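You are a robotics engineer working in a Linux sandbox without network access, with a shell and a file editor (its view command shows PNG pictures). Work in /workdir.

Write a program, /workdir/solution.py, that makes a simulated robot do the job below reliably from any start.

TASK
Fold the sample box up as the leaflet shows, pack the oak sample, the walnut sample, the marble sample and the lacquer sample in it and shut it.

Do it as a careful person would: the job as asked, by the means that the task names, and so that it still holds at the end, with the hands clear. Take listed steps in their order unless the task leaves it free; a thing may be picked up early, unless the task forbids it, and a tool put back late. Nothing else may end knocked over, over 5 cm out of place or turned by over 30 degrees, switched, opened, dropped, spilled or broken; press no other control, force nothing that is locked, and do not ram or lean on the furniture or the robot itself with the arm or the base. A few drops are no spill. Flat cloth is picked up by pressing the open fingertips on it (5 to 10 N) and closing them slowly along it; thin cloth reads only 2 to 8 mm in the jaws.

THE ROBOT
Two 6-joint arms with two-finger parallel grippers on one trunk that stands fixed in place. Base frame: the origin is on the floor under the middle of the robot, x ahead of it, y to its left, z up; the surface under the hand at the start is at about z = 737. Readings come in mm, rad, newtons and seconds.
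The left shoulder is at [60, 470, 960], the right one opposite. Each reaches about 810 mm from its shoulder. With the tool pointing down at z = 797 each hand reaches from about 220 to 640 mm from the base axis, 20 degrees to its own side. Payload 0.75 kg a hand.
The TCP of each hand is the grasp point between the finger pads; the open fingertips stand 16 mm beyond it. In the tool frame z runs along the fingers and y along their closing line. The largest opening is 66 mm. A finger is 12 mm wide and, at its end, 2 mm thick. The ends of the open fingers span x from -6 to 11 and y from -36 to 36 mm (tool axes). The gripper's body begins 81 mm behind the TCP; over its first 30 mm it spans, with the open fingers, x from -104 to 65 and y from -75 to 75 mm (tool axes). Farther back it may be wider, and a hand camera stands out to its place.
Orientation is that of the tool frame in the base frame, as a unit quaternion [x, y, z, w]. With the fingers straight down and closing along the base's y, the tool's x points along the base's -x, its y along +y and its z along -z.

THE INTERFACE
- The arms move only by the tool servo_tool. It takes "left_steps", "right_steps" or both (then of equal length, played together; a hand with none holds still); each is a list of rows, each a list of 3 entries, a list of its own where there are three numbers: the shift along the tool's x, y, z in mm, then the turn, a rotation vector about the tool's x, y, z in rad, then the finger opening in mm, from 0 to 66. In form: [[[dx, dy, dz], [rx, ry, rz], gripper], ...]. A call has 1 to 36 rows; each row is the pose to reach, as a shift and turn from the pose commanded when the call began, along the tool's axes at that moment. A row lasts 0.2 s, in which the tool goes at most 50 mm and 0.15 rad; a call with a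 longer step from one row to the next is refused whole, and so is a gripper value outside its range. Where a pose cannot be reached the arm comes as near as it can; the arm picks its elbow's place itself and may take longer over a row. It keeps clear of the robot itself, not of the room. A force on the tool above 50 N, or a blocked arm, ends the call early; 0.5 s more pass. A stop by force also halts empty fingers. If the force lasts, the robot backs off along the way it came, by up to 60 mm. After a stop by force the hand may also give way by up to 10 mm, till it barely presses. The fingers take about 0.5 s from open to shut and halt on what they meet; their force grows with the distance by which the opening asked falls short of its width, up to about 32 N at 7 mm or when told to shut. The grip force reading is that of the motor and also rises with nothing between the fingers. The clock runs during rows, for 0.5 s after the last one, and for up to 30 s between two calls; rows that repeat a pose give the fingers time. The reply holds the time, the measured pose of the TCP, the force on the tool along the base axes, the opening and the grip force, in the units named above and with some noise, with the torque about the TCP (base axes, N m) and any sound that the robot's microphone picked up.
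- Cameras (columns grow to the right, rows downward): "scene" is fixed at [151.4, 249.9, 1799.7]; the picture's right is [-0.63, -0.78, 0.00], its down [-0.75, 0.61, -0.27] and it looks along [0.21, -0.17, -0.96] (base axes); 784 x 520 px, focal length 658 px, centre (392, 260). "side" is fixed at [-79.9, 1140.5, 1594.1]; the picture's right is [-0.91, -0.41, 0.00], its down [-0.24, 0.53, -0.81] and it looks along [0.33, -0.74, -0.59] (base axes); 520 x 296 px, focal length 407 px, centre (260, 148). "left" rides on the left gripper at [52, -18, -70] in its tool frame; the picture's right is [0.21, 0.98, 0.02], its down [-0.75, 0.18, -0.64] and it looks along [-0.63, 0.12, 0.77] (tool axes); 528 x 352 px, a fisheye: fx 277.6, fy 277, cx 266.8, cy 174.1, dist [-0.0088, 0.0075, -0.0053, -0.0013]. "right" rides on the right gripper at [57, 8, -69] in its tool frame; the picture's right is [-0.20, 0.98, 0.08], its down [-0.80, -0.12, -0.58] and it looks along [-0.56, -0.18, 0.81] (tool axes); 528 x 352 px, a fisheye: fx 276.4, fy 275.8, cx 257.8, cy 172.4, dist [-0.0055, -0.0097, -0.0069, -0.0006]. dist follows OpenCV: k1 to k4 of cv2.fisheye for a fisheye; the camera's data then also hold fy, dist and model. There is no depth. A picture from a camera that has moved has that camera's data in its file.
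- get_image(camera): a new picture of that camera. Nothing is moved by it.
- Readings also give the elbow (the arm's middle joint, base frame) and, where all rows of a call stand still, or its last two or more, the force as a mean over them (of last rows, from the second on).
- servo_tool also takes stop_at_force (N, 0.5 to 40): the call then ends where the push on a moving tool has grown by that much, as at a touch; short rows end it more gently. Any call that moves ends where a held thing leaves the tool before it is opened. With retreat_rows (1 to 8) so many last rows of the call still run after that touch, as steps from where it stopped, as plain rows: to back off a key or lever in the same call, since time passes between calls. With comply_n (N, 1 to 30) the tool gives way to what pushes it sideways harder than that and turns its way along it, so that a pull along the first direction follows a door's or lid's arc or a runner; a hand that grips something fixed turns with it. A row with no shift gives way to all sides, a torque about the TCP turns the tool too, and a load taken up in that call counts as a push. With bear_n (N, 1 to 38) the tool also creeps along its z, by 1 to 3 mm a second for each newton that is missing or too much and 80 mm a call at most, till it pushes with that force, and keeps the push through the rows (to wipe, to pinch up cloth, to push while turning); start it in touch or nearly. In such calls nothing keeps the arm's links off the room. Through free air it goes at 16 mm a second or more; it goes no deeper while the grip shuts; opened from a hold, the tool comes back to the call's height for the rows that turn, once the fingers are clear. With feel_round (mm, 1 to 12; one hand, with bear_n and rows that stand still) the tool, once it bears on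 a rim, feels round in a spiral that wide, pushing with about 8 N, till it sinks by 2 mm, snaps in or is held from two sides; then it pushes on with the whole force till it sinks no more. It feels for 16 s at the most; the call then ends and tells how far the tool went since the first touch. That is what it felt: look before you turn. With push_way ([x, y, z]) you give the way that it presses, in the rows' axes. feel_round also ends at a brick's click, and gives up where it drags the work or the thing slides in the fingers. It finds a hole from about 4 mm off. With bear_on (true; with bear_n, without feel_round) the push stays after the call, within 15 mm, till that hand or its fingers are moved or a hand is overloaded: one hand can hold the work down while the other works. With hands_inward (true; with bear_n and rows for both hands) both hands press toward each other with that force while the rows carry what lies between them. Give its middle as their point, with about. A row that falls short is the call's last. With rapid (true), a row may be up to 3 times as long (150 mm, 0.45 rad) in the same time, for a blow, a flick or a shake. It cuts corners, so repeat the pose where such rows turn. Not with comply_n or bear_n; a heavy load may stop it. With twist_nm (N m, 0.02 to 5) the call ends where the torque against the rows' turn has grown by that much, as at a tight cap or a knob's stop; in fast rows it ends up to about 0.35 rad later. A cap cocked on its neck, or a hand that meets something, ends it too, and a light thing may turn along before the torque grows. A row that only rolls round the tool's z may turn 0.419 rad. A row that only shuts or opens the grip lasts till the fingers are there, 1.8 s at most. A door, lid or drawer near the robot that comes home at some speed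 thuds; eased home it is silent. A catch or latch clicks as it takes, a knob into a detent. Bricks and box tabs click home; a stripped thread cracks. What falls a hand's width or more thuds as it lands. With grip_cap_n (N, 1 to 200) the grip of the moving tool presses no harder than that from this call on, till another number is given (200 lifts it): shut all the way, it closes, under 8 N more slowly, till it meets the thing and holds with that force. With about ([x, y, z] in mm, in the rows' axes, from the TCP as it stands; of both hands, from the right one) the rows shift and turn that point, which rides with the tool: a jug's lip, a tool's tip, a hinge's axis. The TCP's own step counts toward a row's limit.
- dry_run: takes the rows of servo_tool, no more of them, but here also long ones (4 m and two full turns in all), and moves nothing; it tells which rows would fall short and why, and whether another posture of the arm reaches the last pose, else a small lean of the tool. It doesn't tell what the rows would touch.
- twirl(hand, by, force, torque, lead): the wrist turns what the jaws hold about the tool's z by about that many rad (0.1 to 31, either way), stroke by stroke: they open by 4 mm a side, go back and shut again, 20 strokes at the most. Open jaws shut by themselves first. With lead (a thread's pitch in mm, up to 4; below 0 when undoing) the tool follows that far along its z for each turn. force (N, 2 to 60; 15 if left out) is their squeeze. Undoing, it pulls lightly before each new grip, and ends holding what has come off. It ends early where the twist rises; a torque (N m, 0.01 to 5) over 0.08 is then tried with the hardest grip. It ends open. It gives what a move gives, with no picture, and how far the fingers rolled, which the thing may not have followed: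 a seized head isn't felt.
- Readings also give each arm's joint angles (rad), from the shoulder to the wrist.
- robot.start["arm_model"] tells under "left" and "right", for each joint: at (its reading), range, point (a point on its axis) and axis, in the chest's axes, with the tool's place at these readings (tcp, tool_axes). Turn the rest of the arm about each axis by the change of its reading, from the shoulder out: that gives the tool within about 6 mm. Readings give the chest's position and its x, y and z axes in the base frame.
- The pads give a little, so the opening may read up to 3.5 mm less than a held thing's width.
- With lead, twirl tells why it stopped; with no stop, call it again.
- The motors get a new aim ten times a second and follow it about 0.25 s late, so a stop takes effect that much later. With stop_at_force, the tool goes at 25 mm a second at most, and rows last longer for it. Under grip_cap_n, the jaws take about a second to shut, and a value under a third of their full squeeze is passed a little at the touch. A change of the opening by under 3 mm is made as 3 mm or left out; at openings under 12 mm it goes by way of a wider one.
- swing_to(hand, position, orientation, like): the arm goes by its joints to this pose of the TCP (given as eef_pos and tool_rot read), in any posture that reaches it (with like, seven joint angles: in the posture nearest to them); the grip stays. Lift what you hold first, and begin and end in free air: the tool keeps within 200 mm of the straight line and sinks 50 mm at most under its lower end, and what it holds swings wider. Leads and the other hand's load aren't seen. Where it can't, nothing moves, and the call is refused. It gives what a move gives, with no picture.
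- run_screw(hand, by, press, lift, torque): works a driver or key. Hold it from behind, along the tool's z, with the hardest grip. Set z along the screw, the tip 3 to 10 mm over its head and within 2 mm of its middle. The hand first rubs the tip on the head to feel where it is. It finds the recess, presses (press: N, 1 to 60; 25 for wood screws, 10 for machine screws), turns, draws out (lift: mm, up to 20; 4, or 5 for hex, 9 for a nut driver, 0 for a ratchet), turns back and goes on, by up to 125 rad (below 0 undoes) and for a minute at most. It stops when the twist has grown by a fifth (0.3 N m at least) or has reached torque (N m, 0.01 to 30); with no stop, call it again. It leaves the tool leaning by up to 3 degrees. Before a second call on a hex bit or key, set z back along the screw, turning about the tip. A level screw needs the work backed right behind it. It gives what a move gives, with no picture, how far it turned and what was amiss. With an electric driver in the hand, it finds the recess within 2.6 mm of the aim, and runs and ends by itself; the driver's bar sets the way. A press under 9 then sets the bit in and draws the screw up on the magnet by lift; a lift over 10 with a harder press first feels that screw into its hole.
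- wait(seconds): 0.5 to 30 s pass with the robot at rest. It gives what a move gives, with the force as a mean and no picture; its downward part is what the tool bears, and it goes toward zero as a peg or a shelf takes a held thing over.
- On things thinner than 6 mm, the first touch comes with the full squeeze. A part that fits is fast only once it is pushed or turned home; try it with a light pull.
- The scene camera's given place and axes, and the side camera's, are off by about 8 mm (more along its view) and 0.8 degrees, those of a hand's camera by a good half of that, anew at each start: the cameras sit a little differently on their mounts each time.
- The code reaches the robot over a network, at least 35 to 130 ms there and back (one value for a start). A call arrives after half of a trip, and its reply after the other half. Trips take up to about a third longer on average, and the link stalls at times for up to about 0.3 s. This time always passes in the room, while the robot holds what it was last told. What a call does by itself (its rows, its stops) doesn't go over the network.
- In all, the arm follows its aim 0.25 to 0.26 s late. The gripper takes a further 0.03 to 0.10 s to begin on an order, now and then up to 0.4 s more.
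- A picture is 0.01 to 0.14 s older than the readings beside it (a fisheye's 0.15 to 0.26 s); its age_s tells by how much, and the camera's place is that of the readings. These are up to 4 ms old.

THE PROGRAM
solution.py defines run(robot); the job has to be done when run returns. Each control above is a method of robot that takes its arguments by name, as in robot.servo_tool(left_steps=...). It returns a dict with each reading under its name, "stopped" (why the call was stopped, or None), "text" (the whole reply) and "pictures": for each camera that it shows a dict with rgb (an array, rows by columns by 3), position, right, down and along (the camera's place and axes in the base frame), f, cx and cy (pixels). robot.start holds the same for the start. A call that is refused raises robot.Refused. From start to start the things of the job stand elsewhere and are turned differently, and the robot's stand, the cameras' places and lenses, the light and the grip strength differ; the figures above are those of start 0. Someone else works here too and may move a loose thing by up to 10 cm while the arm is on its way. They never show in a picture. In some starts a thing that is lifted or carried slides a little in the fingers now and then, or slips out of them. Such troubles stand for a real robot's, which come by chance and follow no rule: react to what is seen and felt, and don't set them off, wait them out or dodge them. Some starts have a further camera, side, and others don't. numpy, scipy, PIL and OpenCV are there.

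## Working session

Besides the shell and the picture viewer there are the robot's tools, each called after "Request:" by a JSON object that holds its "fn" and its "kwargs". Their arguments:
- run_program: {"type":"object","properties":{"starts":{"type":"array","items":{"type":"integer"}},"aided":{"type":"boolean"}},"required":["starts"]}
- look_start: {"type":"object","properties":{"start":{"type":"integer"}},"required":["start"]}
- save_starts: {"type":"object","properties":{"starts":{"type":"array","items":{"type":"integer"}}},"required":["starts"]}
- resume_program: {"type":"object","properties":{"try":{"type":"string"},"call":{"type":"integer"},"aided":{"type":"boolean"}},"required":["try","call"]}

Start 0 reads:
t: 0.0
left_eef_pos: [274.1, 96.0, 1055.1]
left_tool_rot: [0.001, 1.0, 0.006, -0.003]
left_force: [0.7, 0.5, 0.1]
left_wrist_torque: [0.01, 0.0, 0.01]
left_width: 65.9
left_grip_force: 0.1
left_joint angles: [1.051, 0.257, 0.0, 1.248, 0.0, 1.649, 1.049]
left_elbow: [127.0, 354.1, 1235.0]
right_eef_pos: [382.3, -168.8, 980.8]
right_tool_rot: [0.0, 1.0, -0.004, -0.005]
right_force: [0.5, 0.6, -0.2]
right_wrist_torque: [0.04, -0.08, -0.01]
right_width: 65.9
right_grip_force: 0.0
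right_joint angles: [0.75, 0.309, 0.0, 1.421, 0.0, 1.426, 0.75]
right_elbow: [168.1, -369.1, 1228.2]
chest position: [-0.0, 0.0, 959.8]
chest axes: [[1.0, -0.0004, 0.0], [0.0004, 1.0, 0.0], [0.0, 0.0, 1.0]]
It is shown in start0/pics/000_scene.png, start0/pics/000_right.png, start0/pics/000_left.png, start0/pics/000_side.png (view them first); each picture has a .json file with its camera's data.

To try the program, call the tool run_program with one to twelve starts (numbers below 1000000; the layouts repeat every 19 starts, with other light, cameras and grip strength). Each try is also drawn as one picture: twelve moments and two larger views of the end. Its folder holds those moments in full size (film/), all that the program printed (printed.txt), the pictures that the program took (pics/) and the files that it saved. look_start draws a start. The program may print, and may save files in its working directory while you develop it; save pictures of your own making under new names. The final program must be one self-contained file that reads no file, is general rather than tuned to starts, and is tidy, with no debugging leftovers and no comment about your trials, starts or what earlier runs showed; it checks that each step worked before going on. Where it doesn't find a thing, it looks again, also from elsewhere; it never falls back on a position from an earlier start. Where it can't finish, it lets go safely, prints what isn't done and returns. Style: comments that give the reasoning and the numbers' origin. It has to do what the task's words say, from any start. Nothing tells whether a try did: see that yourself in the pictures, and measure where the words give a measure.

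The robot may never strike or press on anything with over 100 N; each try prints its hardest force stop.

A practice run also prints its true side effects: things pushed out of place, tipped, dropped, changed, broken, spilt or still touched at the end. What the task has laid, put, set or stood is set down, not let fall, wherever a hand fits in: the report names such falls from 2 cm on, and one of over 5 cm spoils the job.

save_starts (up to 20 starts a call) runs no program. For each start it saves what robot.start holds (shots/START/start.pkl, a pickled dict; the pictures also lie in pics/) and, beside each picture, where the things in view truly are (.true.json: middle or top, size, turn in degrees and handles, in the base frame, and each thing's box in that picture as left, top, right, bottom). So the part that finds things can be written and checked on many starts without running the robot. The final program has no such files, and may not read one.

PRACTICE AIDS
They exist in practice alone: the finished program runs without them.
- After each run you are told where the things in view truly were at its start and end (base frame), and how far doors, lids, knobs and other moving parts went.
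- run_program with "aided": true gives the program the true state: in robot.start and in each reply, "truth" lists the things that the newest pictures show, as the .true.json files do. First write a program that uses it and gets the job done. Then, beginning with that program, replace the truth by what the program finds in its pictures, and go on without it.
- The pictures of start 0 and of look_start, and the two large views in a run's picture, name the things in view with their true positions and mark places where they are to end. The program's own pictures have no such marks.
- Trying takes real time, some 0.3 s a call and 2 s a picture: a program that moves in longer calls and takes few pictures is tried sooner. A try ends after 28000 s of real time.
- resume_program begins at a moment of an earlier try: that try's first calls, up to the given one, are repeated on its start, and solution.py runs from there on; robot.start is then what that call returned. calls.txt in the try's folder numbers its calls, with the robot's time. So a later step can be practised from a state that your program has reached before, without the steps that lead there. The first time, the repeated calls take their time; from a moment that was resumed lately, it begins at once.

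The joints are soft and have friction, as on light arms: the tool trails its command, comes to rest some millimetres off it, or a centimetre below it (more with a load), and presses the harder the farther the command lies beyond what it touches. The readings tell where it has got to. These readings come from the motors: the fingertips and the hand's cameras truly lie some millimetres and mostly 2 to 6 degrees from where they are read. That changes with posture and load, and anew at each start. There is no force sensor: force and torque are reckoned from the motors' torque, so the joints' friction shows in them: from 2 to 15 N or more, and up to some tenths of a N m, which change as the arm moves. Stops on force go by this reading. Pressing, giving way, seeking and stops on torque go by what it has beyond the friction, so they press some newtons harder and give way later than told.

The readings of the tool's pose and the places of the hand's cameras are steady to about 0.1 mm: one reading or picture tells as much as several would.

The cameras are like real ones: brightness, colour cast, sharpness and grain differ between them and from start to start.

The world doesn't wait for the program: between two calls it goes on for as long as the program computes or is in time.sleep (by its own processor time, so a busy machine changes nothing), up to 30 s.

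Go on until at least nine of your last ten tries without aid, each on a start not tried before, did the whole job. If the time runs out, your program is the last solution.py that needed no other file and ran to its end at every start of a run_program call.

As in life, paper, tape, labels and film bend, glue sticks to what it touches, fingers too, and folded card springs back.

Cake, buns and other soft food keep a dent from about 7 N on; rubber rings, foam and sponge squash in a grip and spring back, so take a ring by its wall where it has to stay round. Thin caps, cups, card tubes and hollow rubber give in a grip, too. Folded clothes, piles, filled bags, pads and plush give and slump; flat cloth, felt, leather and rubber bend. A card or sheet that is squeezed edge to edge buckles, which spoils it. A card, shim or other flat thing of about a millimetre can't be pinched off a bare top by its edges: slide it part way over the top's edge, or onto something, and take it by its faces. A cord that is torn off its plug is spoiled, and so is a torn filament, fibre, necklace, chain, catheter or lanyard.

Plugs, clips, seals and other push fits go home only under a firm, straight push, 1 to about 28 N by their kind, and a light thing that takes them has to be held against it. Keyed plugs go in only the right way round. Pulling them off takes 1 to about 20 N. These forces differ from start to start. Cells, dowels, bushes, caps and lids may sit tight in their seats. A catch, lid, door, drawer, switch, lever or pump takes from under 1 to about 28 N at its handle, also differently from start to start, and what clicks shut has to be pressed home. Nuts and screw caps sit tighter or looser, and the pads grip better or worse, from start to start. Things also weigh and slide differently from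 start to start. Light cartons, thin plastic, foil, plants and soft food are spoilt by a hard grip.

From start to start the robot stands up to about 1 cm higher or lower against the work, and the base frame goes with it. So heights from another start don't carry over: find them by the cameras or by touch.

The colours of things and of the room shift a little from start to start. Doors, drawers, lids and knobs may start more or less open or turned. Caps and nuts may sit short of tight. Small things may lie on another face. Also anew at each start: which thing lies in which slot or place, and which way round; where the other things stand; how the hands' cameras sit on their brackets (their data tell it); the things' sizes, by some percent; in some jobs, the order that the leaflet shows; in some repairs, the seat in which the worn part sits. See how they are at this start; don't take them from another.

```bash
cd /workdir; ls -laR . | head -50; for f in start0/pics/*.json; do echo $f; cat $f; echo; done; nproc; free -g; python3 -c "import cv2, numpy, scipy, sys; print(cv2.__version__, numpy.__version__, scipy.__version__, sys.version)"
```

```text
.:
total 16
drwxr-xr-x  4 agent agent 4096 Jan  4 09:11 .
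drwxr-xr-x 22 root  root  4096 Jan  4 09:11 ..
drwxr-xr-x  2 agent agent 4096 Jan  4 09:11 pics
drwxr-xr-x  3 agent agent 4096 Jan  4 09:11 start0

./pics:
total 8
drwxr-xr-x 2 agent agent 4096 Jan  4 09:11 .
drwxr-xr-x 4 agent agent 4096 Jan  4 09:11 ..

./start0:
total 12
drwxr-xr-x 3 agent agent 4096 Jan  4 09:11 .
drwxr-xr-x 4 agent agent 4096 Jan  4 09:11 ..
drwxr-xr-x 2 agent agent 4096 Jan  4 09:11 pics

./start0/pics:
total 1212
drwxr-xr-x 2 agent agent   4096 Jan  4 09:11 .
drwxr-xr-x 3 agent agent   4096 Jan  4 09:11 ..
-rw-r--r-- 1 agent agent    270 Jan  1  1970 000_left.json
-rw-r--r-- 1 agent agent 232254 Jan  1  1970 000_left.png
-rw-r--r-- 1 agent agent    278 Jan  1  1970 000_right.json
-rw-r--r-- 1 agent agent 229318 Jan  1  1970 000_right.png
-rw-r--r-- 1 agent agent    197 Jan  1  1970 000_scene.json
-rw-r--r-- 1 agent agent 538619 Jan  1  1970 000_scene.png
-rw-r--r-- 1 agent agent    197 Jan  1  1970 000_side.json
-rw-r--r-- 1 agent agent 209382 Jan  1  1970 000_side.png
start0/pics/000_left.json
{"position": [221.8, 78.5, 1124.6], "right": [-0.209, 0.9779, -0.0086], "down": [0.7549, 0.167, 0.6342], "along": [0.6216, 0.126, -0.7731], "f": 277.6, "cx": 266.8, "cy": 174.1, "fy": 277.0, "dist": [-0.0088, 0.0075, -0.0053, -0.0013], "model": "fisheye", "age_s": 0.16}
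start0/pics/000_right.json
{"position": [327.1, -160.9, 1049.0], "right": [0.2036, 0.9751, -0.0876], "down": [0.8107, -0.1178, 0.5735], "along": [0.5489, -0.1878, -0.8145], "f": 276.4, "cx": 257.8, "cy": 172.4, "fy": 275.8, "dist": [-0.0055, -0.0097, -0.0069, -0.0006], "model": "fisheye", "age_s": 0.203}
start0/pics/000_scene.json
{"position": [151.4, 249.9, 1799.7], "right": [-0.6308, -0.7759, 0.0], "down": [-0.7471, 0.6074, -0.2701], "along": [0.2096, -0.1704, -0.9628], "f": 657.8, "cx": 392.0, "cy": 260.0, "age_s": 0.066}
start0/pics/000_side.json
{"position": [-79.9, 1140.5, 1594.1], "right": [-0.9113, -0.4117, 0.0], "down": [-0.2416, 0.5349, -0.8096], "along": [0.3333, -0.7378, -0.5869], "f": 406.6, "cx": 260.0, "cy": 148.0, "age_s": 0.08}
2
               total        used        free      shared  buff/cache   available
Mem:               3           0           3           0           0           3
Swap:              0           0           0
4.12.0 2.3.5 1.16.1 3.13.15 (main, Aug  5 2026, 12:25:43) [GCC 15.3.0]
```

View /workdir/start0/pics/000_scene.png

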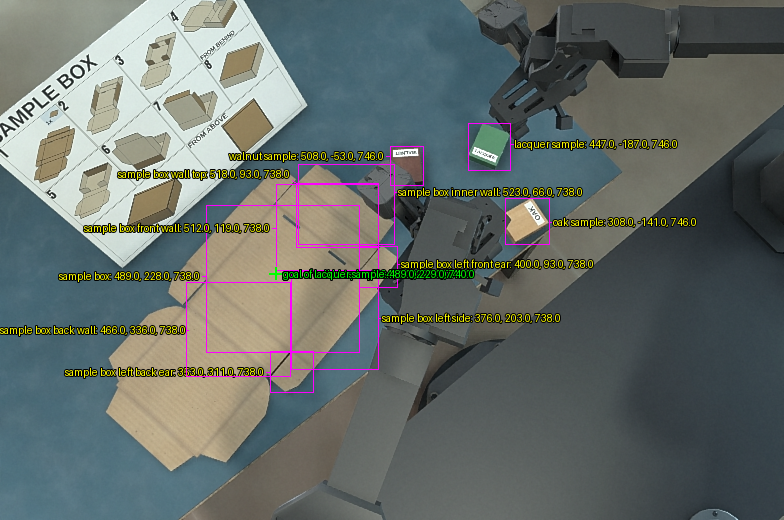

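View /workdir/start0/pics/000_right.png

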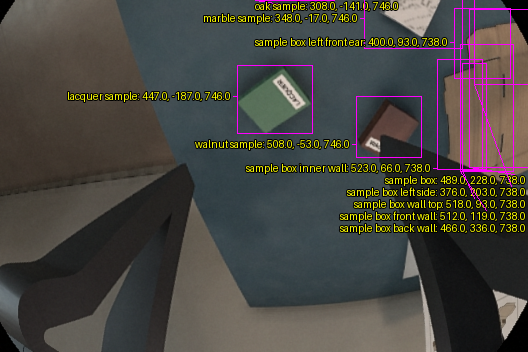

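View /workdir/start0/pics/000_left.png

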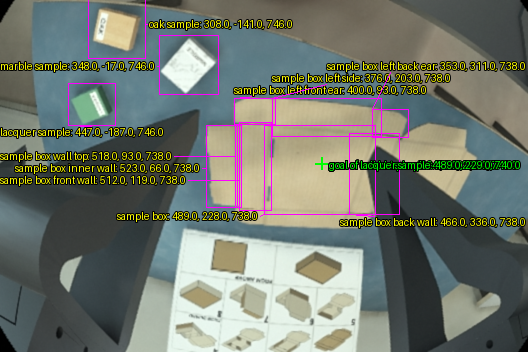

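View /workdir/start0/pics/000_side.png

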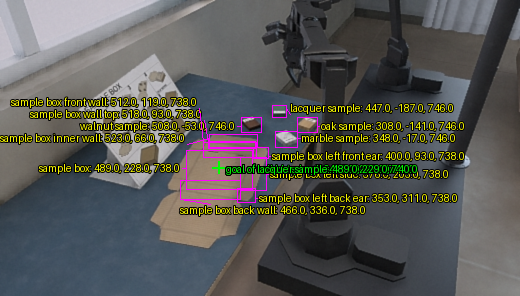

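Request:
{"fn": "save_starts", "kwargs": {"starts": [0,1,2,3,4,5,6,7,8,9,10,11,12,13,14,15,16,17,18]}}

```text
shots/0: start.pkl, pics/000_scene.true.json, pics/000_right.true.json, pics/000_left.true.json, pics/000_side.true.json
shots/1: start.pkl, pics/000_scene.true.json, pics/000_right.true.json, pics/000_left.true.json, pics/000_side.true.json
shots/2: start.pkl, pics/000_scene.true.json, pics/000_right.true.json, pics/000_left.true.json, pics/000_side.true.json
shots/3: start.pkl, pics/000_scene.true.json, pics/000_right.true.json, pics/000_left.true.json, pics/000_side.true.json
shots/4: start.pkl, pics/000_scene.true.json, pics/000_right.true.json, pics/000_left.true.json, pics/000_side.true.json
shots/5: start.pkl, pics/000_scene.true.json, pics/000_right.true.json, pics/000_left.true.json, pics/000_side.true.json
shots/6: start.pkl, pics/000_scene.true.json, pics/000_right.true.json, pics/000_left.true.json, pics/000_side.true.json
shots/7: start.pkl, pics/000_scene.true.json, pics/000_right.true.json, pics/000_left.true.json, pics/000_side.true.json
shots/8: start.pkl, pics/000_scene.true.json, pics/000_right.true.json, pics/000_left.true.json, pics/000_side.true.json
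shots/9: start.pkl, pics/000_scene.true.json, pics/000_right.true.json, pics/000_left.true.json, pics/000_side.true.json
shots/10: start.pkl, pics/000_scene.true.json, pics/000_right.true.json, pics/000_left.true.json, pics/000_side.true.json
shots/11: start.pkl, pics/000_scene.true.json, pics/000_right.true.json, pics/000_left.true.json, pics/000_side.true.json
shots/12: start.pkl, pics/000_scene.true.json, pics/000_right.true.json, pics/000_left.true.json, pics/000_side.true.json
shots/13: start.pkl, pics/000_scene.true.json, pics/000_right.true.json, pics/000_left.true.json, pics/000_side.true.json
shots/14: start.pkl, pics/000_scene.true.json, pics/000_right.true.json, pics/000_left.true.json, pics/000_side.true.json
shots/15: start.pkl, pics/000_scene.true.json, pics/000_right.true.json, pics/000_left.true.json, pics/000_side.true.json
shots/16: start.pkl, pics/000_scene.true.json, pics/000_right.true.json, pics/000_left.true.json, pics/000_side.true.json
shots/17: start.pkl, pics/000_scene.true.json, pics/000_right.true.json, pics/000_left.true.json, pics/000_side.true.json
shots/18: start.pkl, pics/000_scene.true.json, pics/000_right.true.json, pics/000_left.true.json, pics/000_side.true.json
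```

```bash
cd /workdir; ls shots/0 shots/0/pics; cat shots/0/pics/000_scene.true.json; echo; cat shots/0/pics/000_left.true.json; python3 -c "
import pickle
d=pickle.load(open('shots/0/start.pkl','rb'))
for k,v in d.items():
    if k!='pictures': print(k,':',v)
for k,v in d['pictures'].items():
    print(k,{a:(b if a!='rgb' else b.shape) for a,b in v.items()})
"
```

```text
shots/0:
pics
start.pkl

shots/0/pics:
000_left.json
000_left.png
000_left.true.json
000_right.json
000_right.png
000_right.true.json
000_scene.json
000_scene.png
000_scene.true.json
000_side.json
000_side.png
000_side.true.json
{"time_s": 0.0, "things": [{"name": "sample box", "centre": [489.0, 228.0, 738.0], "size": [183.0, 173.0, 3.0], "yaw": 12.0, "tilt": 0, "foot_top_z": [737.0, 740.0], "box": [206, 205, 359, 352]}, {"name": "oak sample", "centre": [308.0, -141.0, 746.0], "size": [51.0, 66.0, 17.0], "yaw": -9.0, "tilt": 0, "foot_top_z": [737.0, 754.0], "box": [505, 198, 549, 244]}, {"name": "sample box inside", "top": [489.0, 229.0, 740.0], "size": [156.0, 136.0], "yaw": 12.0}, {"name": "walnut sample", "centre": [508.0, -53.0, 746.0], "size": [51.0, 66.0, 17.0], "yaw": 55.0, "tilt": 0, "foot_top_z": [737.0, 754.0], "box": [390, 146, 423, 185]}, {"name": "marble sample", "centre": [348.0, -17.0, 746.0], "size": [51.0, 66.0, 17.0], "yaw": -122.0, "tilt": 0, "foot_top_z": [737.0, 754.0]}, {"name": "lacquer sample", "centre": [447.0, -187.0, 746.0], "size": [51.0, 66.0, 17.0], "yaw": -153.0, "tilt": 0, "foot_top_z": [737.0, 754.0], "box": [468, 123, 510, 170]}, {"name": "sample box left front ear", "centre": [400.0, 93.0, 738.0], "handles": [[414.0, 73.0, 738.0]], "moves": "turns", "axis": [-0.98, -0.21, 0.0], "pivot": [393.0, 122.0, 738.0], "now": -0.0, "shut_open": [90.0, 0.0], "box": [359, 246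, 397, 287]}, {"name": "sample box left side", "centre": [376.0, 203.0, 738.0], "moves": "turns", "axis": [-0.21, 0.98, 0.0], "pivot": [399.0, 208.0, 738.0], "now": 0.0, "shut_open": [90.0, 0.0], "box": [291, 271, 378, 369]}, {"name": "sample box inner wall", "centre": [523.0, 66.0, 738.0], "handles": [[527.0, 51.0, 738.0]], "moves": "turns", "axis": [-0.98, -0.21, 0.0], "pivot": [519.0, 89.0, 738.0], "now": 0.0, "shut_open": [90.0, 0.0], "box": [298, 164, 394, 244]}, {"name": "sample box wall top", "centre": [518.0, 93.0, 738.0], "moves": "turns", "axis": [-0.98, -0.21, 0.0], "pivot": [517.0, 96.0, 738.0], "now": -0.0, "shut_open": [90.0, 0.0], "box": [296, 183, 378, 247]}, {"name": "sample box front wall", "centre": [512.0, 119.0, 738.0], "moves": "turns", "axis": [-0.98, -0.21, 0.0], "pivot": [507.0, 143.0, 738.0], "now": -0.0, "shut_open": [90.0, 0.0], "box": [276, 184, 378, 270]}, {"name": "sample box left back ear", "centre": [353.0, 311.0, 738.0], "handles": [[358.0, 333.0, 738.0]], "moves": "turns", "axis": [0.98, 0.21, 0.0], "pivot": [358.0, 285.0, 738.0], "now": 0.0, "shut_open": [90.0, 0.0], "box": [270, 351, 313, 392]}, {"name": "sample box back wall", "centre": [466.0, 336.0, 738.0], "moves": "turns", "axis": [0.98, 0.21, 0.0], "pivot": [471.0, 312.0, 738.0], "now": -0.0, "shut_open": [90.0, 0.0], "box": [186, 282, 290, 376]}]}
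{"time_s": 0.0, "things": [{"name": "sample box", "centre": [489.0, 228.0, 738.0], "size": [183.0, 173.0, 3.0], "yaw": 12.0, "tilt": 0, "foot_top_z": [737.0, 740.0], "box": [264, 125, 375, 214]}, {"name": "oak sample", "centre": [308.0, -141.0, 746.0], "size": [51.0, 66.0, 17.0], "yaw": -9.0, "tilt": 0, "foot_top_z": [737.0, 754.0], "box": [88, -2, 145, 58]}, {"name": "sample box inside", "top": [489.0, 229.0, 740.0], "size": [156.0, 136.0], "yaw": 12.0}, {"name": "walnut sample", "centre": [508.0, -53.0, 746.0], "size": [51.0, 66.0, 17.0], "yaw": 55.0, "tilt": 0, "foot_top_z": [737.0, 754.0]}, {"name": "marble sample", "centre": [348.0, -17.0, 746.0], "size": [51.0, 66.0, 17.0], "yaw": -122.0, "tilt": 0, "foot_top_z": [737.0, 754.0], "box": [159, 35, 218, 94]}, {"name": "lacquer sample", "centre": [447.0, -187.0, 746.0], "size": [51.0, 66.0, 17.0], "yaw": -153.0, "tilt": 0, "foot_top_z": [737.0, 754.0], "box": [68, 83, 115, 125]}, {"name": "sample box left front ear", "centre": [400.0, 93.0, 738.0], "handles": [[414.0, 73.0, 738.0]], "moves": "turns", "axis": [-0.98, -0.21, 0.0], "pivot": [393.0, 122.0, 738.0], "now": -0.0, "shut_open": [90.0, 0.0], "box": [234, 98, 275, 124]}, {"name": "sample box left side", "centre": [376.0, 203.0, 738.0], "moves": "turns", "axis": [-0.21, 0.98, 0.0], "pivot": [399.0, 208.0, 738.0], "now": 0.0, "shut_open": [90.0, 0.0], "box": [272, 98, 381, 136]}, {"name": "sample box inner wall", "centre": [523.0, 66.0, 738.0], "handles": [[527.0, 51.0, 738.0]], "moves": "turns", "axis": [-0.98, -0.21, 0.0], "pivot": [519.0, 89.0, 738.0], "now": 0.0, "shut_open": [90.0, 0.0], "box": [206, 125, 237, 207]}, {"name": "sample box wall top", "centre": [518.0, 93.0, 738.0], "moves": "turns", "axis": [-0.98, -0.21, 0.0], "pivot": [517.0, 96.0, 738.0], "now":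 -0.0, "shut_open": [90.0, 0.0], "box": [235, 125, 241, 207]}, {"name": "sample box front wall", "centre": [512.0, 119.0, 738.0], "moves": "turns", "axis": [-0.98, -0.21, 0.0], "pivot": [507.0, 143.0, 738.0], "now": -0.0, "shut_open": [90.0, 0.0], "box": [239, 122, 271, 210]}, {"name": "sample box left back ear", "centre": [353.0, 311.0, 738.0], "handles": [[358.0, 333.0, 738.0]], "moves": "turns", "axis": [0.98, 0.21, 0.0], "pivot": [358.0, 285.0, 738.0], "now": 0.0, "shut_open": [90.0, 0.0], "box": [372, 109, 408, 137]}, {"name": "sample box back wall", "centre": [466.0, 336.0, 738.0], "moves": "turns", "axis": [0.98, 0.21, 0.0], "pivot": [471.0, 312.0, 738.0], "now": -0.0, "shut_open": [90.0, 0.0], "box": [349, 133, 399, 214]}]}stopped : None
text : t: 0.0
left_eef_pos: [274.1, 96.0, 1055.1]
left_tool_rot: [0.001, 1.0, 0.006, -0.003]
left_force: [0.7, 0.5, 0.1]
left_wrist_torque: [0.01, 0.0, 0.01]
left_width: 65.9
left_grip_force: 0.1
left_joint angles: [1.051, 0.257, 0.0, 1.248, 0.0, 1.649, 1.049]
left_elbow: [127.0, 354.1, 1235.0]
right_eef_pos: [382.3, -168.8, 980.8]
right_tool_rot: [0.0, 1.0, -0.004, -0.005]
right_force: [0.5, 0.6, -0.2]
right_wrist_torque: [0.04, -0.08, -0.01]
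right_width: 65.9
right_grip_force: 0.0
right_joint angles: [0.75, 0.309, 0.0, 1.421, 0.0, 1.426, 0.75]
right_elbow: [168.1, -369.1, 1228.2]
chest position: [-0.0, 0.0, 959.8]
chest axes: [[1.0, -0.0004, 0.0], [0.0004, 1.0, 0.0], [0.0, 0.0, 1.0]]
t : 0.0
left_eef_pos : [274.1, 96.0, 1055.1]
left_tool_rot : [0.001, 1.0, 0.006, -0.003]
left_force : [0.7, 0.5, 0.1]
left_wrist_torque : [0.01, 0.0, 0.01]
left_width : 65.9
left_grip_force : 0.1
left_joint angles : [1.051, 0.257, 0.0, 1.248, 0.0, 1.649, 1.049]
left_elbow : [127.0, 354.1, 1235.0]
right_eef_pos : [382.3, -168.8, 980.8]
right_tool_rot : [0.0, 1.0, -0.004, -0.005]
right_force : [0.5, 0.6, -0.2]
right_wrist_torque : [0.04, -0.08, -0.01]
right_width : 65.9
right_grip_force : 0.0
right_joint angles : [0.75, 0.309, 0.0, 1.421, 0.0, 1.426, 0.75]
right_elbow : [168.1, -369.1, 1228.2]
chest position : [-0.0, 0.0, 959.8]
chest axes : [[1.0, -0.0004, 0.0], [0.0004, 1.0, 0.0], [0.0, 0.0, 1.0]]
arm_model : {'left': {'at': [1.05121, 0.25709, 0.0, 1.24756, -0.0007, 1.64969, 1.04947], 'range': [[-3.05433, 3.05433], [-1.81514, 1.22173], [0.0, 0.0], [0.03491, 3.10669], [-3.05433, 3.05433], [-1.8326, 2.19911], [-3.05433, 3.05433]], 'point': [[60.0, 470.0, -48.0], [60.0, 470.0, 0.0], [60.0, 470.0, 0.0], [126.5, 353.8, 275.0], [225.6, 180.6, 288.2], [275.1, 94.0, 294.8], [274.5, 95.2, 190.1]], 'axis': [[0.0, 0.0, -1.0], [0.868, 0.4966, 0.0], [0.0, 0.0, 0.0], [0.868, 0.4966, 0.0], [-0.4955, 0.8661, -0.066], [0.868, 0.4966, 0.0006], [0.0058, -0.0115, 0.9999]], 'slides': [False, False, False, False, False, False, False], 'tcp': [274.0, 96.3, 95.1], 'tool_axes': [[-1.0, 0.0009, 0.0051], [0.0009, 0.9999, 0.0115], [-0.0051, 0.0115, -0.9999]]}, 'right': {'at': [0.75119, 0.30857, 0.0, 1.42087, 0.0007, 1.42611, 0.75032], 'range': [[-3.05433,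 3.05433], [-1.81514, 1.22173], [0.0, 0.0], [0.03491, 3.10669], [-3.05433, 3.05433], [-1.8326, 2.19911], [-3.05433, 3.05433]], 'point': [[60.0, -470.0, -48.1], [60.0, -470.0, 0.0], [60.0, -470.0, 0.0], [168.1, -369.1, 267.7], [312.4, -234.3, 236.2], [384.6, -166.9, 220.4], [383.5, -167.8, 115.6]], 'axis': [[0.0, 0.0, 1.0], [-0.6825, 0.7309, 0.0], [0.0, 0.0, 0.0], [-0.6825, 0.7309, 0.0], [0.7217, 0.674, -0.1579], [-0.6825, 0.7309, 0.0006], [-0.0106, -0.009, -0.9999]], 'slides': [False, False, False, False, False, False, False], 'tcp': [382.5, -168.7, 20.7], 'tool_axes': [[-1.0, 0.0, 0.0098], [-0.0001, 1.0, -0.009], [-0.0098, -0.009, -0.9999]]}}
scene {'position': array([ 151.4,  249.9, 1799.7]), 'right': array([-0.6308, -0.7759,  0.    ]), 'down': array([-0.7471,  0.6074, -0.2701]), 'along': array([ 0.2096, -0.1704, -0.9628]), 'f': 657.8, 'cx': 392.0, 'cy': 260.0, 'age_s': 0.066, 'rgb': (520, 784, 3)}
right {'position': array([ 327.1, -160.9, 1049. ]), 'right': array([ 0.2036,  0.9751, -0.0876]), 'down': array([ 0.8107, -0.1178,  0.5735]), 'along': array([ 0.5489, -0.1878, -0.8145]), 'f': 276.4, 'cx': 257.8, 'cy': 172.4, 'fy': 275.8, 'dist': array([-0.0055, -0.0097, -0.0069, -0.0006]), 'model': 'fisheye', 'age_s': 0.203, 'rgb': (352, 528, 3)}
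left {'position': array([ 221.8,   78.5, 1124.6]), 'right': array([-0.209 ,  0.9779, -0.0086]), 'down': array([0.7549, 0.167 , 0.6342]), 'along': array([ 0.6216,  0.126 , -0.7731]), 'f': 277.6, 'cx': 266.8, 'cy': 174.1, 'fy': 277.0, 'dist': array([-0.0088,  0.0075, -0.0053, -0.0013]), 'model': 'fisheye', 'age_s': 0.16, 'rgb': (352, 528, 3)}
side {'position': array([ -79.9, 1140.5, 1594.1]), 'right': array([-0.9113, -0.4117,  0.    ]), 'down': array([-0.2416,  0.5349, -0.8096]), 'along': array([ 0.3333, -0.7378, -0.5869]), 'f': 406.6, 'cx': 260.0, 'cy': 148.0, 'age_s': 0.08, 'rgb': (296, 520, 3)}
```

```bash
cd /workdir; mkdir -p tmp; python3 -c "
from PIL import Image
import numpy as np
for name,rng in (('a',range(0,6)),('b',range(6,12)),('c',range(12,19))):
    ims=[Image.open(f'shots/{i}/pics/000_scene.png') for i in rng]
    W=Image.new('RGB',(784*2,520*((len(ims)+1)//2)))
    for k,im in enumerate(ims): W.paste(im,((k%2)*784,(k//2)*520))
    W.save(f'tmp/sheet_{name}.png')
"; pip list 2>/dev/null
```

```text
(no output)
```

View /workdir/tmp/sheet_a.png

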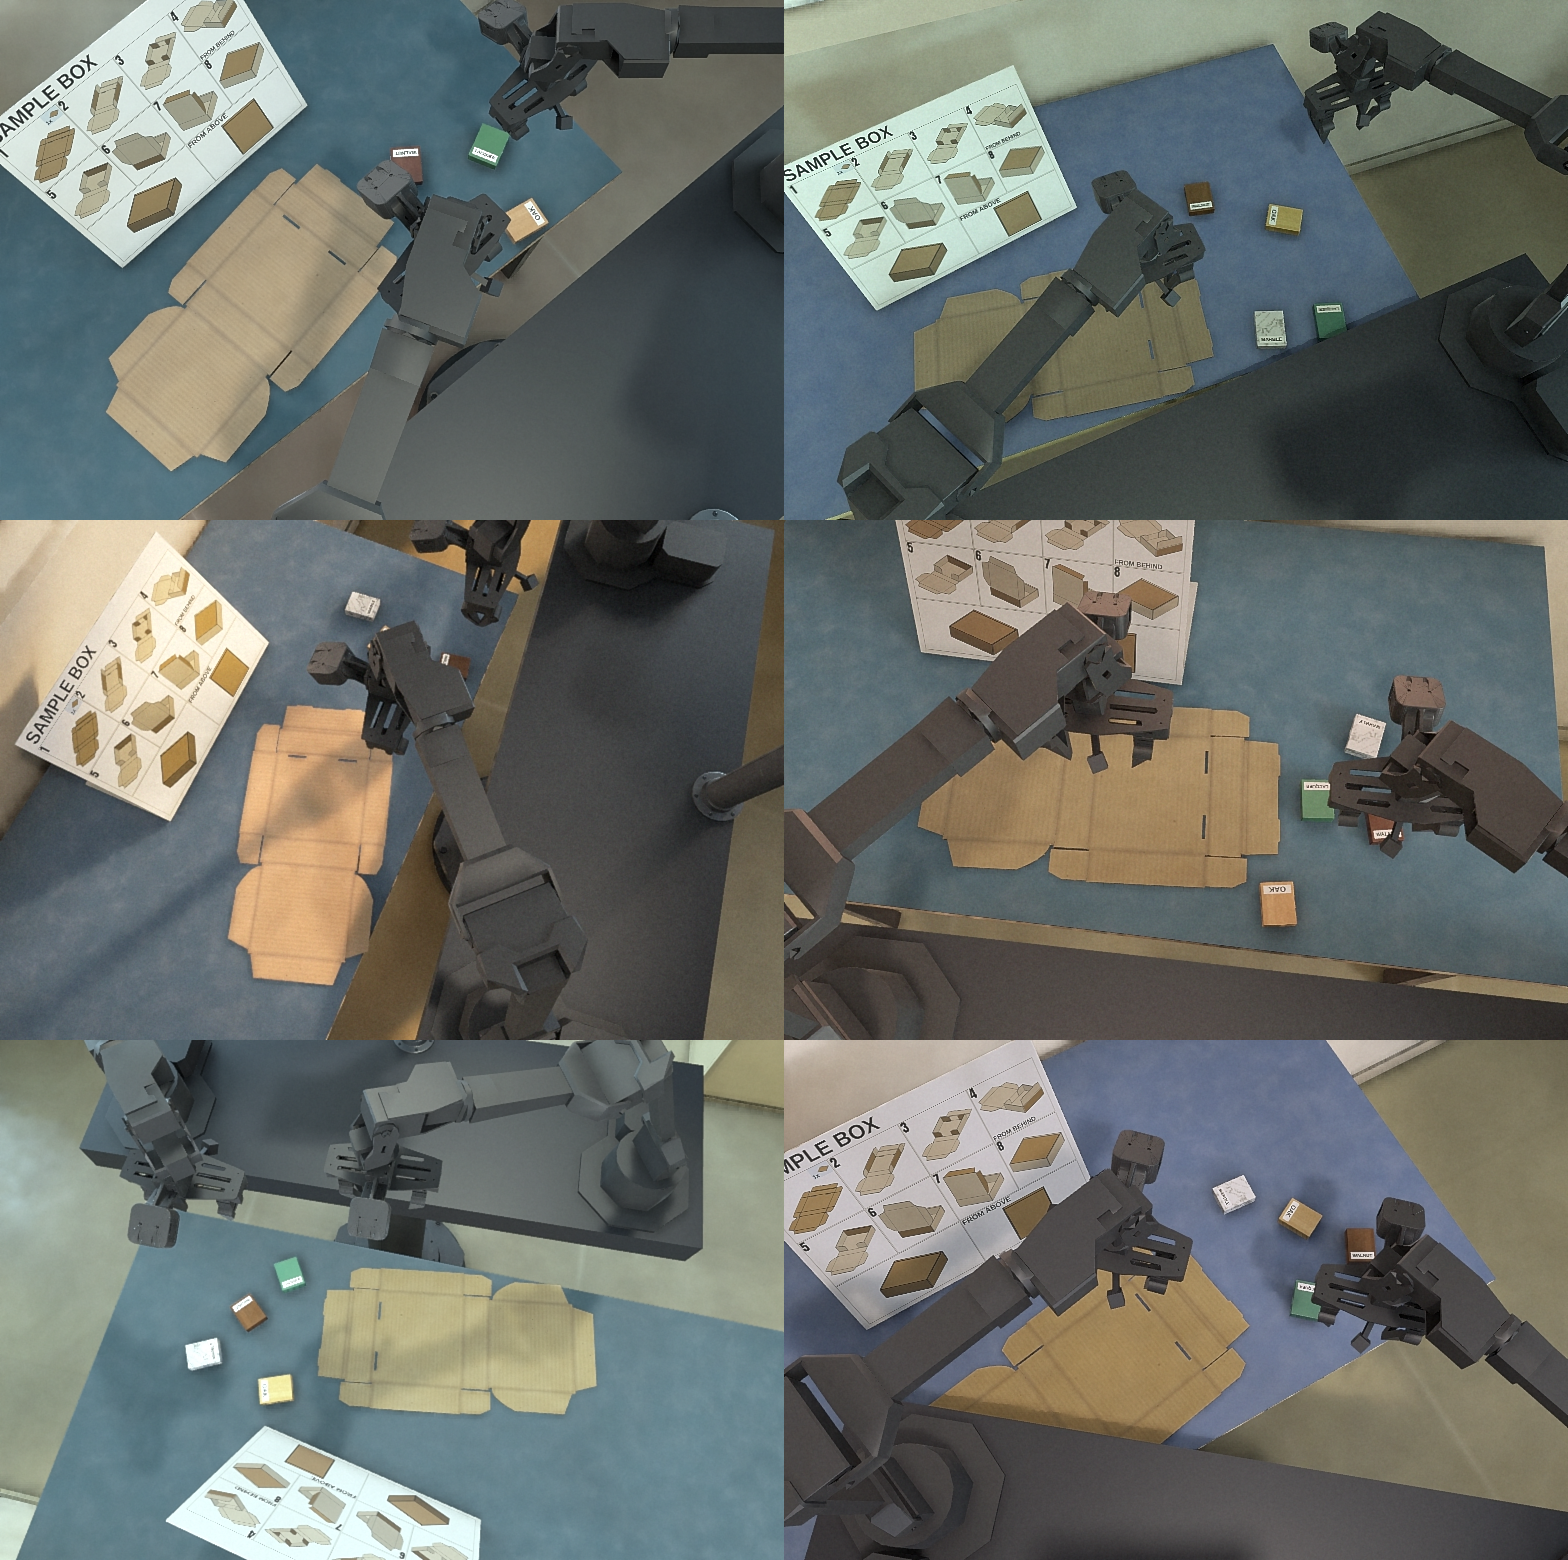

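View /workdir/tmp/sheet_b.png

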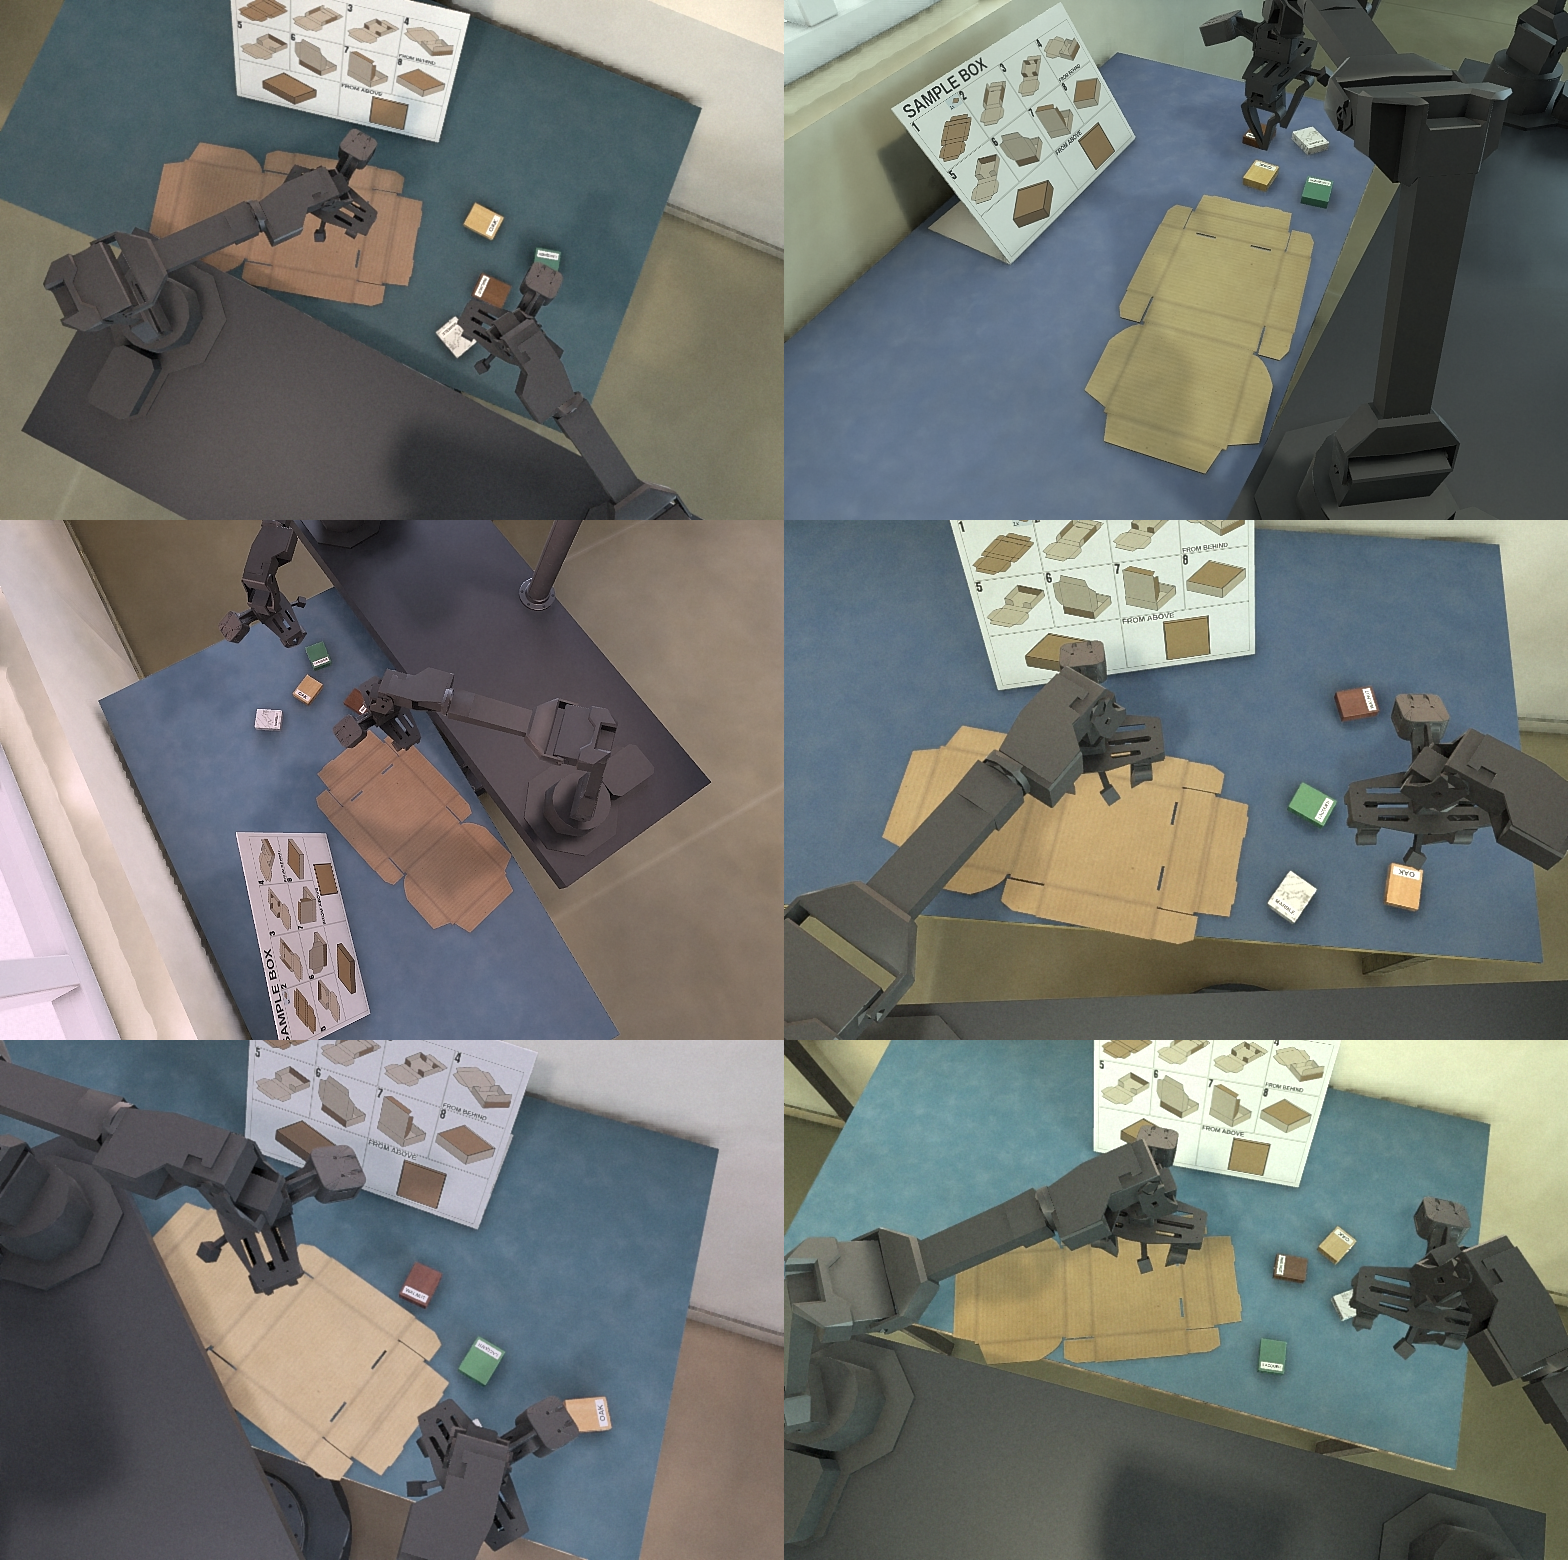

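```bash
cd /workdir; cat > tmp/summ.py <<'E'
import json,glob,pickle,numpy as np
names=set()
for i in range(19):
    T={}
    for f in glob.glob(f'shots/{i}/pics/*.true.json'):
        for t in json.load(open(f))['things']: T[t['name']]=t
    names|=set(T)
    b=T['sample box']
    d=pickle.load(open(f'shots/{i}/start.pkl','rb'))
    print(i,b['centre'],b['size'],b['yaw'],T['sample box inside']['size'],[ (T[n+' sample']['centre'][:2]) for n in('oak','walnut','marble','lacquer') if n+' sample' in T],T['oak sample']['size'],d['pictures']['scene']['position'],'side' in d['pictures'])
print(names)
E
python3 tmp/summ.py | sed 's/\.0//g'
```

```text
0 [489, 228, 738] [183, 173, 3] 12 [156, 136] [[308, -141], [508, -53], [348, -17], [447, -187]] [51, 66, 17] [ 151.4  249.9 1799.7] True
1 [373, 129, 738] [183, 173, 3] -12 [156, 136] [[449, -283], [561, -149], [254, -151], [224, -258]] [52, 67, 17] [ -35.   157.1 1787.1] True
2 [481, 190, 733] [183, 173, 3] 13 [156, 136] [[457, -168], [305, -159], [531, -239], [364, -62]] [48, 62, 18] [ 257.9  411.5 1750.5] True
3 [424, 181, 735] [183, 173, 3] 3 [156, 136] [[276, -15], [410, -159], [541, -130], [433, -62]] [46, 59, 19] [  89.3  106.2 1728.9] True
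4 [411, 119, 733] [183, 173, 3] 6 [156, 136] [[558, -128], [422, -217], [517, -280], [331, -157]] [47, 60, 18] [ 661.   114.6 1736.2] True
5 [304, 249, 746] [183, 173, 3] 48 [156, 136] [[579, 3], [547, -100], [604, 117], [442, -23]] [45, 58, 17] [ 102.8  155.  1793. ] True
6 [345, 307, 740] [183, 173, 3] 17 [156, 136] [[500, 26], [383, -49], [270, -27], [477, -122]] [49, 64, 18] [ 201.2  102.4 2136.9] True
7 [379, 164, 734] [183, 173, 3] 13 [156, 136] [[431, -102], [492, -225], [391, -264], [316, -112]] [50, 65, 18] [ 122.6  754.3 1448.3] True
8 [374, 224, 732] [183, 173, 3] 8 [156, 136] [[386, -147], [297, -45], [510, -135], [313, -211]] [49, 63, 18] [ 540.8  459.  2144. ] True
9 [412, 219, 739] [183, 173, 3] -13 [156, 136] [[319, -197], [614, -166], [310, -34], [447, -78]] [46, 59, 17] [ 119.2  153.6 1737.8] True
10 [321, 123, 738] [183, 173, 3] 24 [156, 136] [[631, -154], [515, 144], [453, -104], [536, -8]] [48, 61, 17] [ 290.8 -160.1 1775.4] True
11 [403, 100, 733] [183, 173, 3] 20 [156, 136] [[577, -249], [507, -172], [467, -295], [331, -172]] [46, 59, 18] [  68.7  -52.  1707.4] True
12 [275, 244, 739] [183, 173, 3] 43 [156, 136] [[517, 18], [426, 23], [566, 128], [546, 226]] [46, 59, 18] [1050.7  -61.7 1073.5] True
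13 [481, 33, 735] [183, 173, 3] 7 [156, 136] [[460, -227], [374, -199], [605, -163], [304, -123]] [46, 59, 18] [ 227.8  284.8 1836.9] True
14 [399, 244, 738] [183, 173, 3] 7 [156, 136] [[419, -22], [294, -173], [284, -68], [429, -147]] [50, 65, 19] [  38.2  -36.7 1755.6] True
15 [472, 234, 736] [183, 173, 3] 2 [156, 136] [[567, -73], [350, -78], [543, -199], [465, -111]] [51, 65, 18] [  -3.5  458.7 2052.7] True
16 [477, 244, 733] [183, 173, 3] -3 [156, 136] [[411, -27], [282, -92], [298, 6], [535, -5]] [45, 58, 17] [ -30.3 -200.7 1988.1] True
17 [377, 114, 732] [183, 173, 3] 15 [156, 136] [[571, -119], [369, -152], [468, -107], [302, -263]] [50, 64, 18] [ 137.1 -200.9 1728.9] True
18 [333, 52, 734] [183, 173, 3] -7 [156, 136] [[384, -182], [507, -234], [267, -312], [491, -394]] [46, 59, 19] [ 202.6  -88.3 1793.5] True
{'sample box back wall', 'sample box left side', 'sample box lid', 'sample box right front ear', 'sample box wall top', 'sample box right side', 'sample box', 'sample box right lid wing', 'walnut sample', 'sample box inner wall', 'sample box inside', 'oak sample', 'sample box left front ear', 'sample box left back ear', 'leaflet', 'sample box right back ear', 'sample box left lid wing', 'sample box front wall', 'lacquer sample', 'marble sample'}
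```

```bash
cd /workdir; cat > tmp/geo.py <<'E'
import json,glob,pickle,numpy as np,collections
acc=collections.defaultdict(list)
for i in range(19):
    T={}
    for f in glob.glob(f'shots/{i}/pics/*.true.json'):
        for t in json.load(open(f))['things']: T[t['name']]=t
    b=T['sample box']; a=np.radians(b['yaw']); R=np.array([[np.cos(a),np.sin(a),0],[-np.sin(a),np.cos(a),0],[0,0,1]])
    c=np.array(b['centre'])
    for n,t in T.items():
        if n.startswith('sample box ') or n=='leaflet':
            for k in('centre','pivot','top'):
                if k in t: acc[n,k].append(R@(np.array(t[k])-c))
            if 'handles' in t: acc[n,'handle'].append(R@(np.array(t['handles'][0])-c))
            if 'axis' in t: acc[n,'axis'].append(R@np.array(t['axis']))
            if 'shut_open' in t: acc[n,'so'].append(t['shut_open']+[t['now']])
    if 'leaflet' in T: print(i,T['leaflet'])
for k in sorted(acc): print(k,len(acc[k]),np.round(np.mean(acc[k],0),1),np.round(np.std(acc[k],0),1))
E
python3 tmp/geo.py
python3 -c "
from PIL import Image
im=Image.open('shots/0/pics/000_scene.png').crop((0,0,320,280)).resize((1600,1400),Image.LANCZOS).rotate(-38,Image.BICUBIC,expand=False)
im.save('tmp/leaf0.png')
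"
```

```text
12 {'name': 'leaflet', 'centre': [486.0, 574.0, 870.0], 'size': [420.0, 193.0, 265.0], 'yaw': -42.0, 'tilt': 0, 'foot_top_z': [737.0, 1003.0], 'box': [244, -10, 558, 338]}
('leaflet', 'centre') 1 [379.4  97.4 131. ] [0. 0. 0.]
('sample box back wall', 'axis') 19 [1. 0. 0.] [0. 0. 0.]
('sample box back wall', 'centre') 19 [-1.000e-01  1.107e+02  0.000e+00] [0.7 0.4 0. ]
('sample box back wall', 'pivot') 19 [-0.2 86.4  0. ] [0.5 0.4 0. ]
('sample box back wall', 'so') 19 [90.  0.  0.] [0. 0. 0.]
('sample box front wall', 'axis') 19 [-1. -0.  0.] [0. 0. 0.]
('sample box front wall', 'centre') 19 [   0.2 -110.9    0. ] [0.7 0.3 0. ]
('sample box front wall', 'pivot') 19 [  0.2 -86.8   0. ] [0.6 0.5 0. ]
('sample box front wall', 'so') 19 [90.  0.  0.] [0. 0. 0.]
('sample box inner wall', 'axis') 19 [-1. -0.  0.] [0. 0. 0.]
('sample box inner wall', 'centre') 19 [   0.2 -165.1    0. ] [0.9 0.3 0. ]
('sample box inner wall', 'handle') 19 [   0.4 -180.8    0. ] [1.  0.4 0. ]
('sample box inner wall', 'pivot') 19 [   0.2 -141.5    0. ] [0.9 0.4 0. ]
('sample box inner wall', 'so') 19 [90.  0.  0.] [0. 0. 0.]
('sample box inside', 'top') 19 [-0.   1.6  1.5] [0.4 0.4 0.5]
('sample box left back ear', 'axis') 18 [1. 0. 0.] [0. 0. 0.]
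('sample box left back ear', 'centre') 18 [-115.6  109.8    0. ] [0.6 0.7 0. ]
('sample box left back ear', 'handle') 18 [-106.1  130.2    0. ] [0.6 0.6 0. ]
('sample box left back ear', 'pivot') 18 [-116.5   82.9    0. ] [0.5 0.8 0. ]
('sample box left back ear', 'so') 18 [90.  0.  0.] [0. 0. 0.]
('sample box left front ear', 'axis') 19 [-1. -0.  0.] [0. 0. 0.]
('sample box left front ear', 'centre') 19 [-115.4 -112.7    0. ] [0.8 0.6 0. ]
('sample box left front ear', 'handle') 19 [-105.4 -135.4    0. ] [0.8 0.7 0. ]
('sample box left front ear', 'pivot') 19 [-116.1  -83.6    0. ] [0.7 0.7 0. ]
('sample box left front ear', 'so') 19 [90.  0.  0.] [0. 0. 0.]
('sample box left lid wing', 'axis') 7 [-0.  1.  0.] [0. 0. 0.]
('sample box left lid wing', 'centre') 7 [-106.3  219.2    0. ] [1.3 0.6 0. ]
('sample box left lid wing', 'handle') 7 [-119.8  229.9    0. ] [1.2 0.9 0. ]
('sample box left lid wing', 'pivot') 7 [-87.6 216.    0. ] [1.1 0.4 0. ]
('sample box left lid wing', 'so') 7 [90.  0.  0.] [0. 0. 0.]
('sample box left side', 'axis') 18 [-0.  1.  0.] [0. 0. 0.]
('sample box left side', 'centre') 18 [-115.6   -0.4    0. ] [0.4 0.8 0. ]
('sample box left side', 'pivot') 18 [-91.6  -0.3   0. ] [0.4 0.7 0. ]
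('sample box left side', 'so') 18 [90.  0.  0.] [0. 0. 0.]
('sample box lid', 'axis') 1 [ 1. -0.  0.] [0. 0. 0.]
('sample box lid', 'centre') 1 [  0.3 215.6   0. ] [0. 0. 0.]
('sample box lid', 'pivot') 1 [  0.3 134.    0. ] [0. 0. 0.]
('sample box lid', 'so') 1 [90.  0.  0.] [0. 0. 0.]
('sample box right back ear', 'axis') 12 [1. 0. 0.] [0. 0. 0.]
('sample box right back ear', 'centre') 12 [115.2 110.3   0. ] [0.5 0.6 0. ]
('sample box right back ear', 'handle') 12 [111.1 130.8   0. ] [0.8 0.6 0. ]
('sample box right back ear', 'pivot') 12 [116.   83.2   0. ] [0.6 0.5 0. ]
('sample box right back ear', 'so') 12 [90.  0.  0.] [0. 0. 0.]
('sample box right front ear', 'axis') 17 [-1. -0.  0.] [0. 0. 0.]
('sample box right front ear', 'centre') 17 [ 115.7 -112.3    0. ] [0.8 0.6 0. ]
('sample box right front ear', 'handle') 17 [ 111.6 -135.     0. ] [0.9 0.7 0. ]
('sample box right front ear', 'pivot') 17 [116.4 -83.1   0. ] [0.6 0.7 0. ]
('sample box right front ear', 'so') 17 [90.  0.  0.] [0. 0. 0.]
('sample box right lid wing', 'axis') 1 [-0. -1.  0.] [0. 0. 0.]
('sample box right lid wing', 'centre') 1 [104.8 219.5   0. ] [0. 0. 0.]
('sample box right lid wing', 'handle') 1 [117.9 230.5   0. ] [0. 0. 0.]
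('sample box right lid wing', 'pivot') 1 [ 86.6 216.    0. ] [0. 0. 0.]
('sample box right lid wing', 'so') 1 [90.  0.  0.] [0. 0. 0.]
('sample box right side', 'axis') 17 [ 0. -1.  0.] [0. 0. 0.]
('sample box right side', 'centre') 17 [115.8   0.2   0. ] [0.3 0.6 0. ]
('sample box right side', 'pivot') 17 [91.5  0.2  0. ] [0.4 0.5 0. ]
('sample box right side', 'so') 17 [90.  0.  0.] [0. 0. 0.]
('sample box wall top', 'axis') 19 [-1. -0.  0.] [0. 0. 0.]
('sample box wall top', 'centre') 19 [   0.3 -138.3    0. ] [0.9 0.3 0. ]
('sample box wall top', 'pivot') 19 [   0.3 -134.7    0. ] [0.9 0.4 0. ]
('sample box wall top', 'so') 19 [90.  0.  0.] [0. 0. 0.]
```

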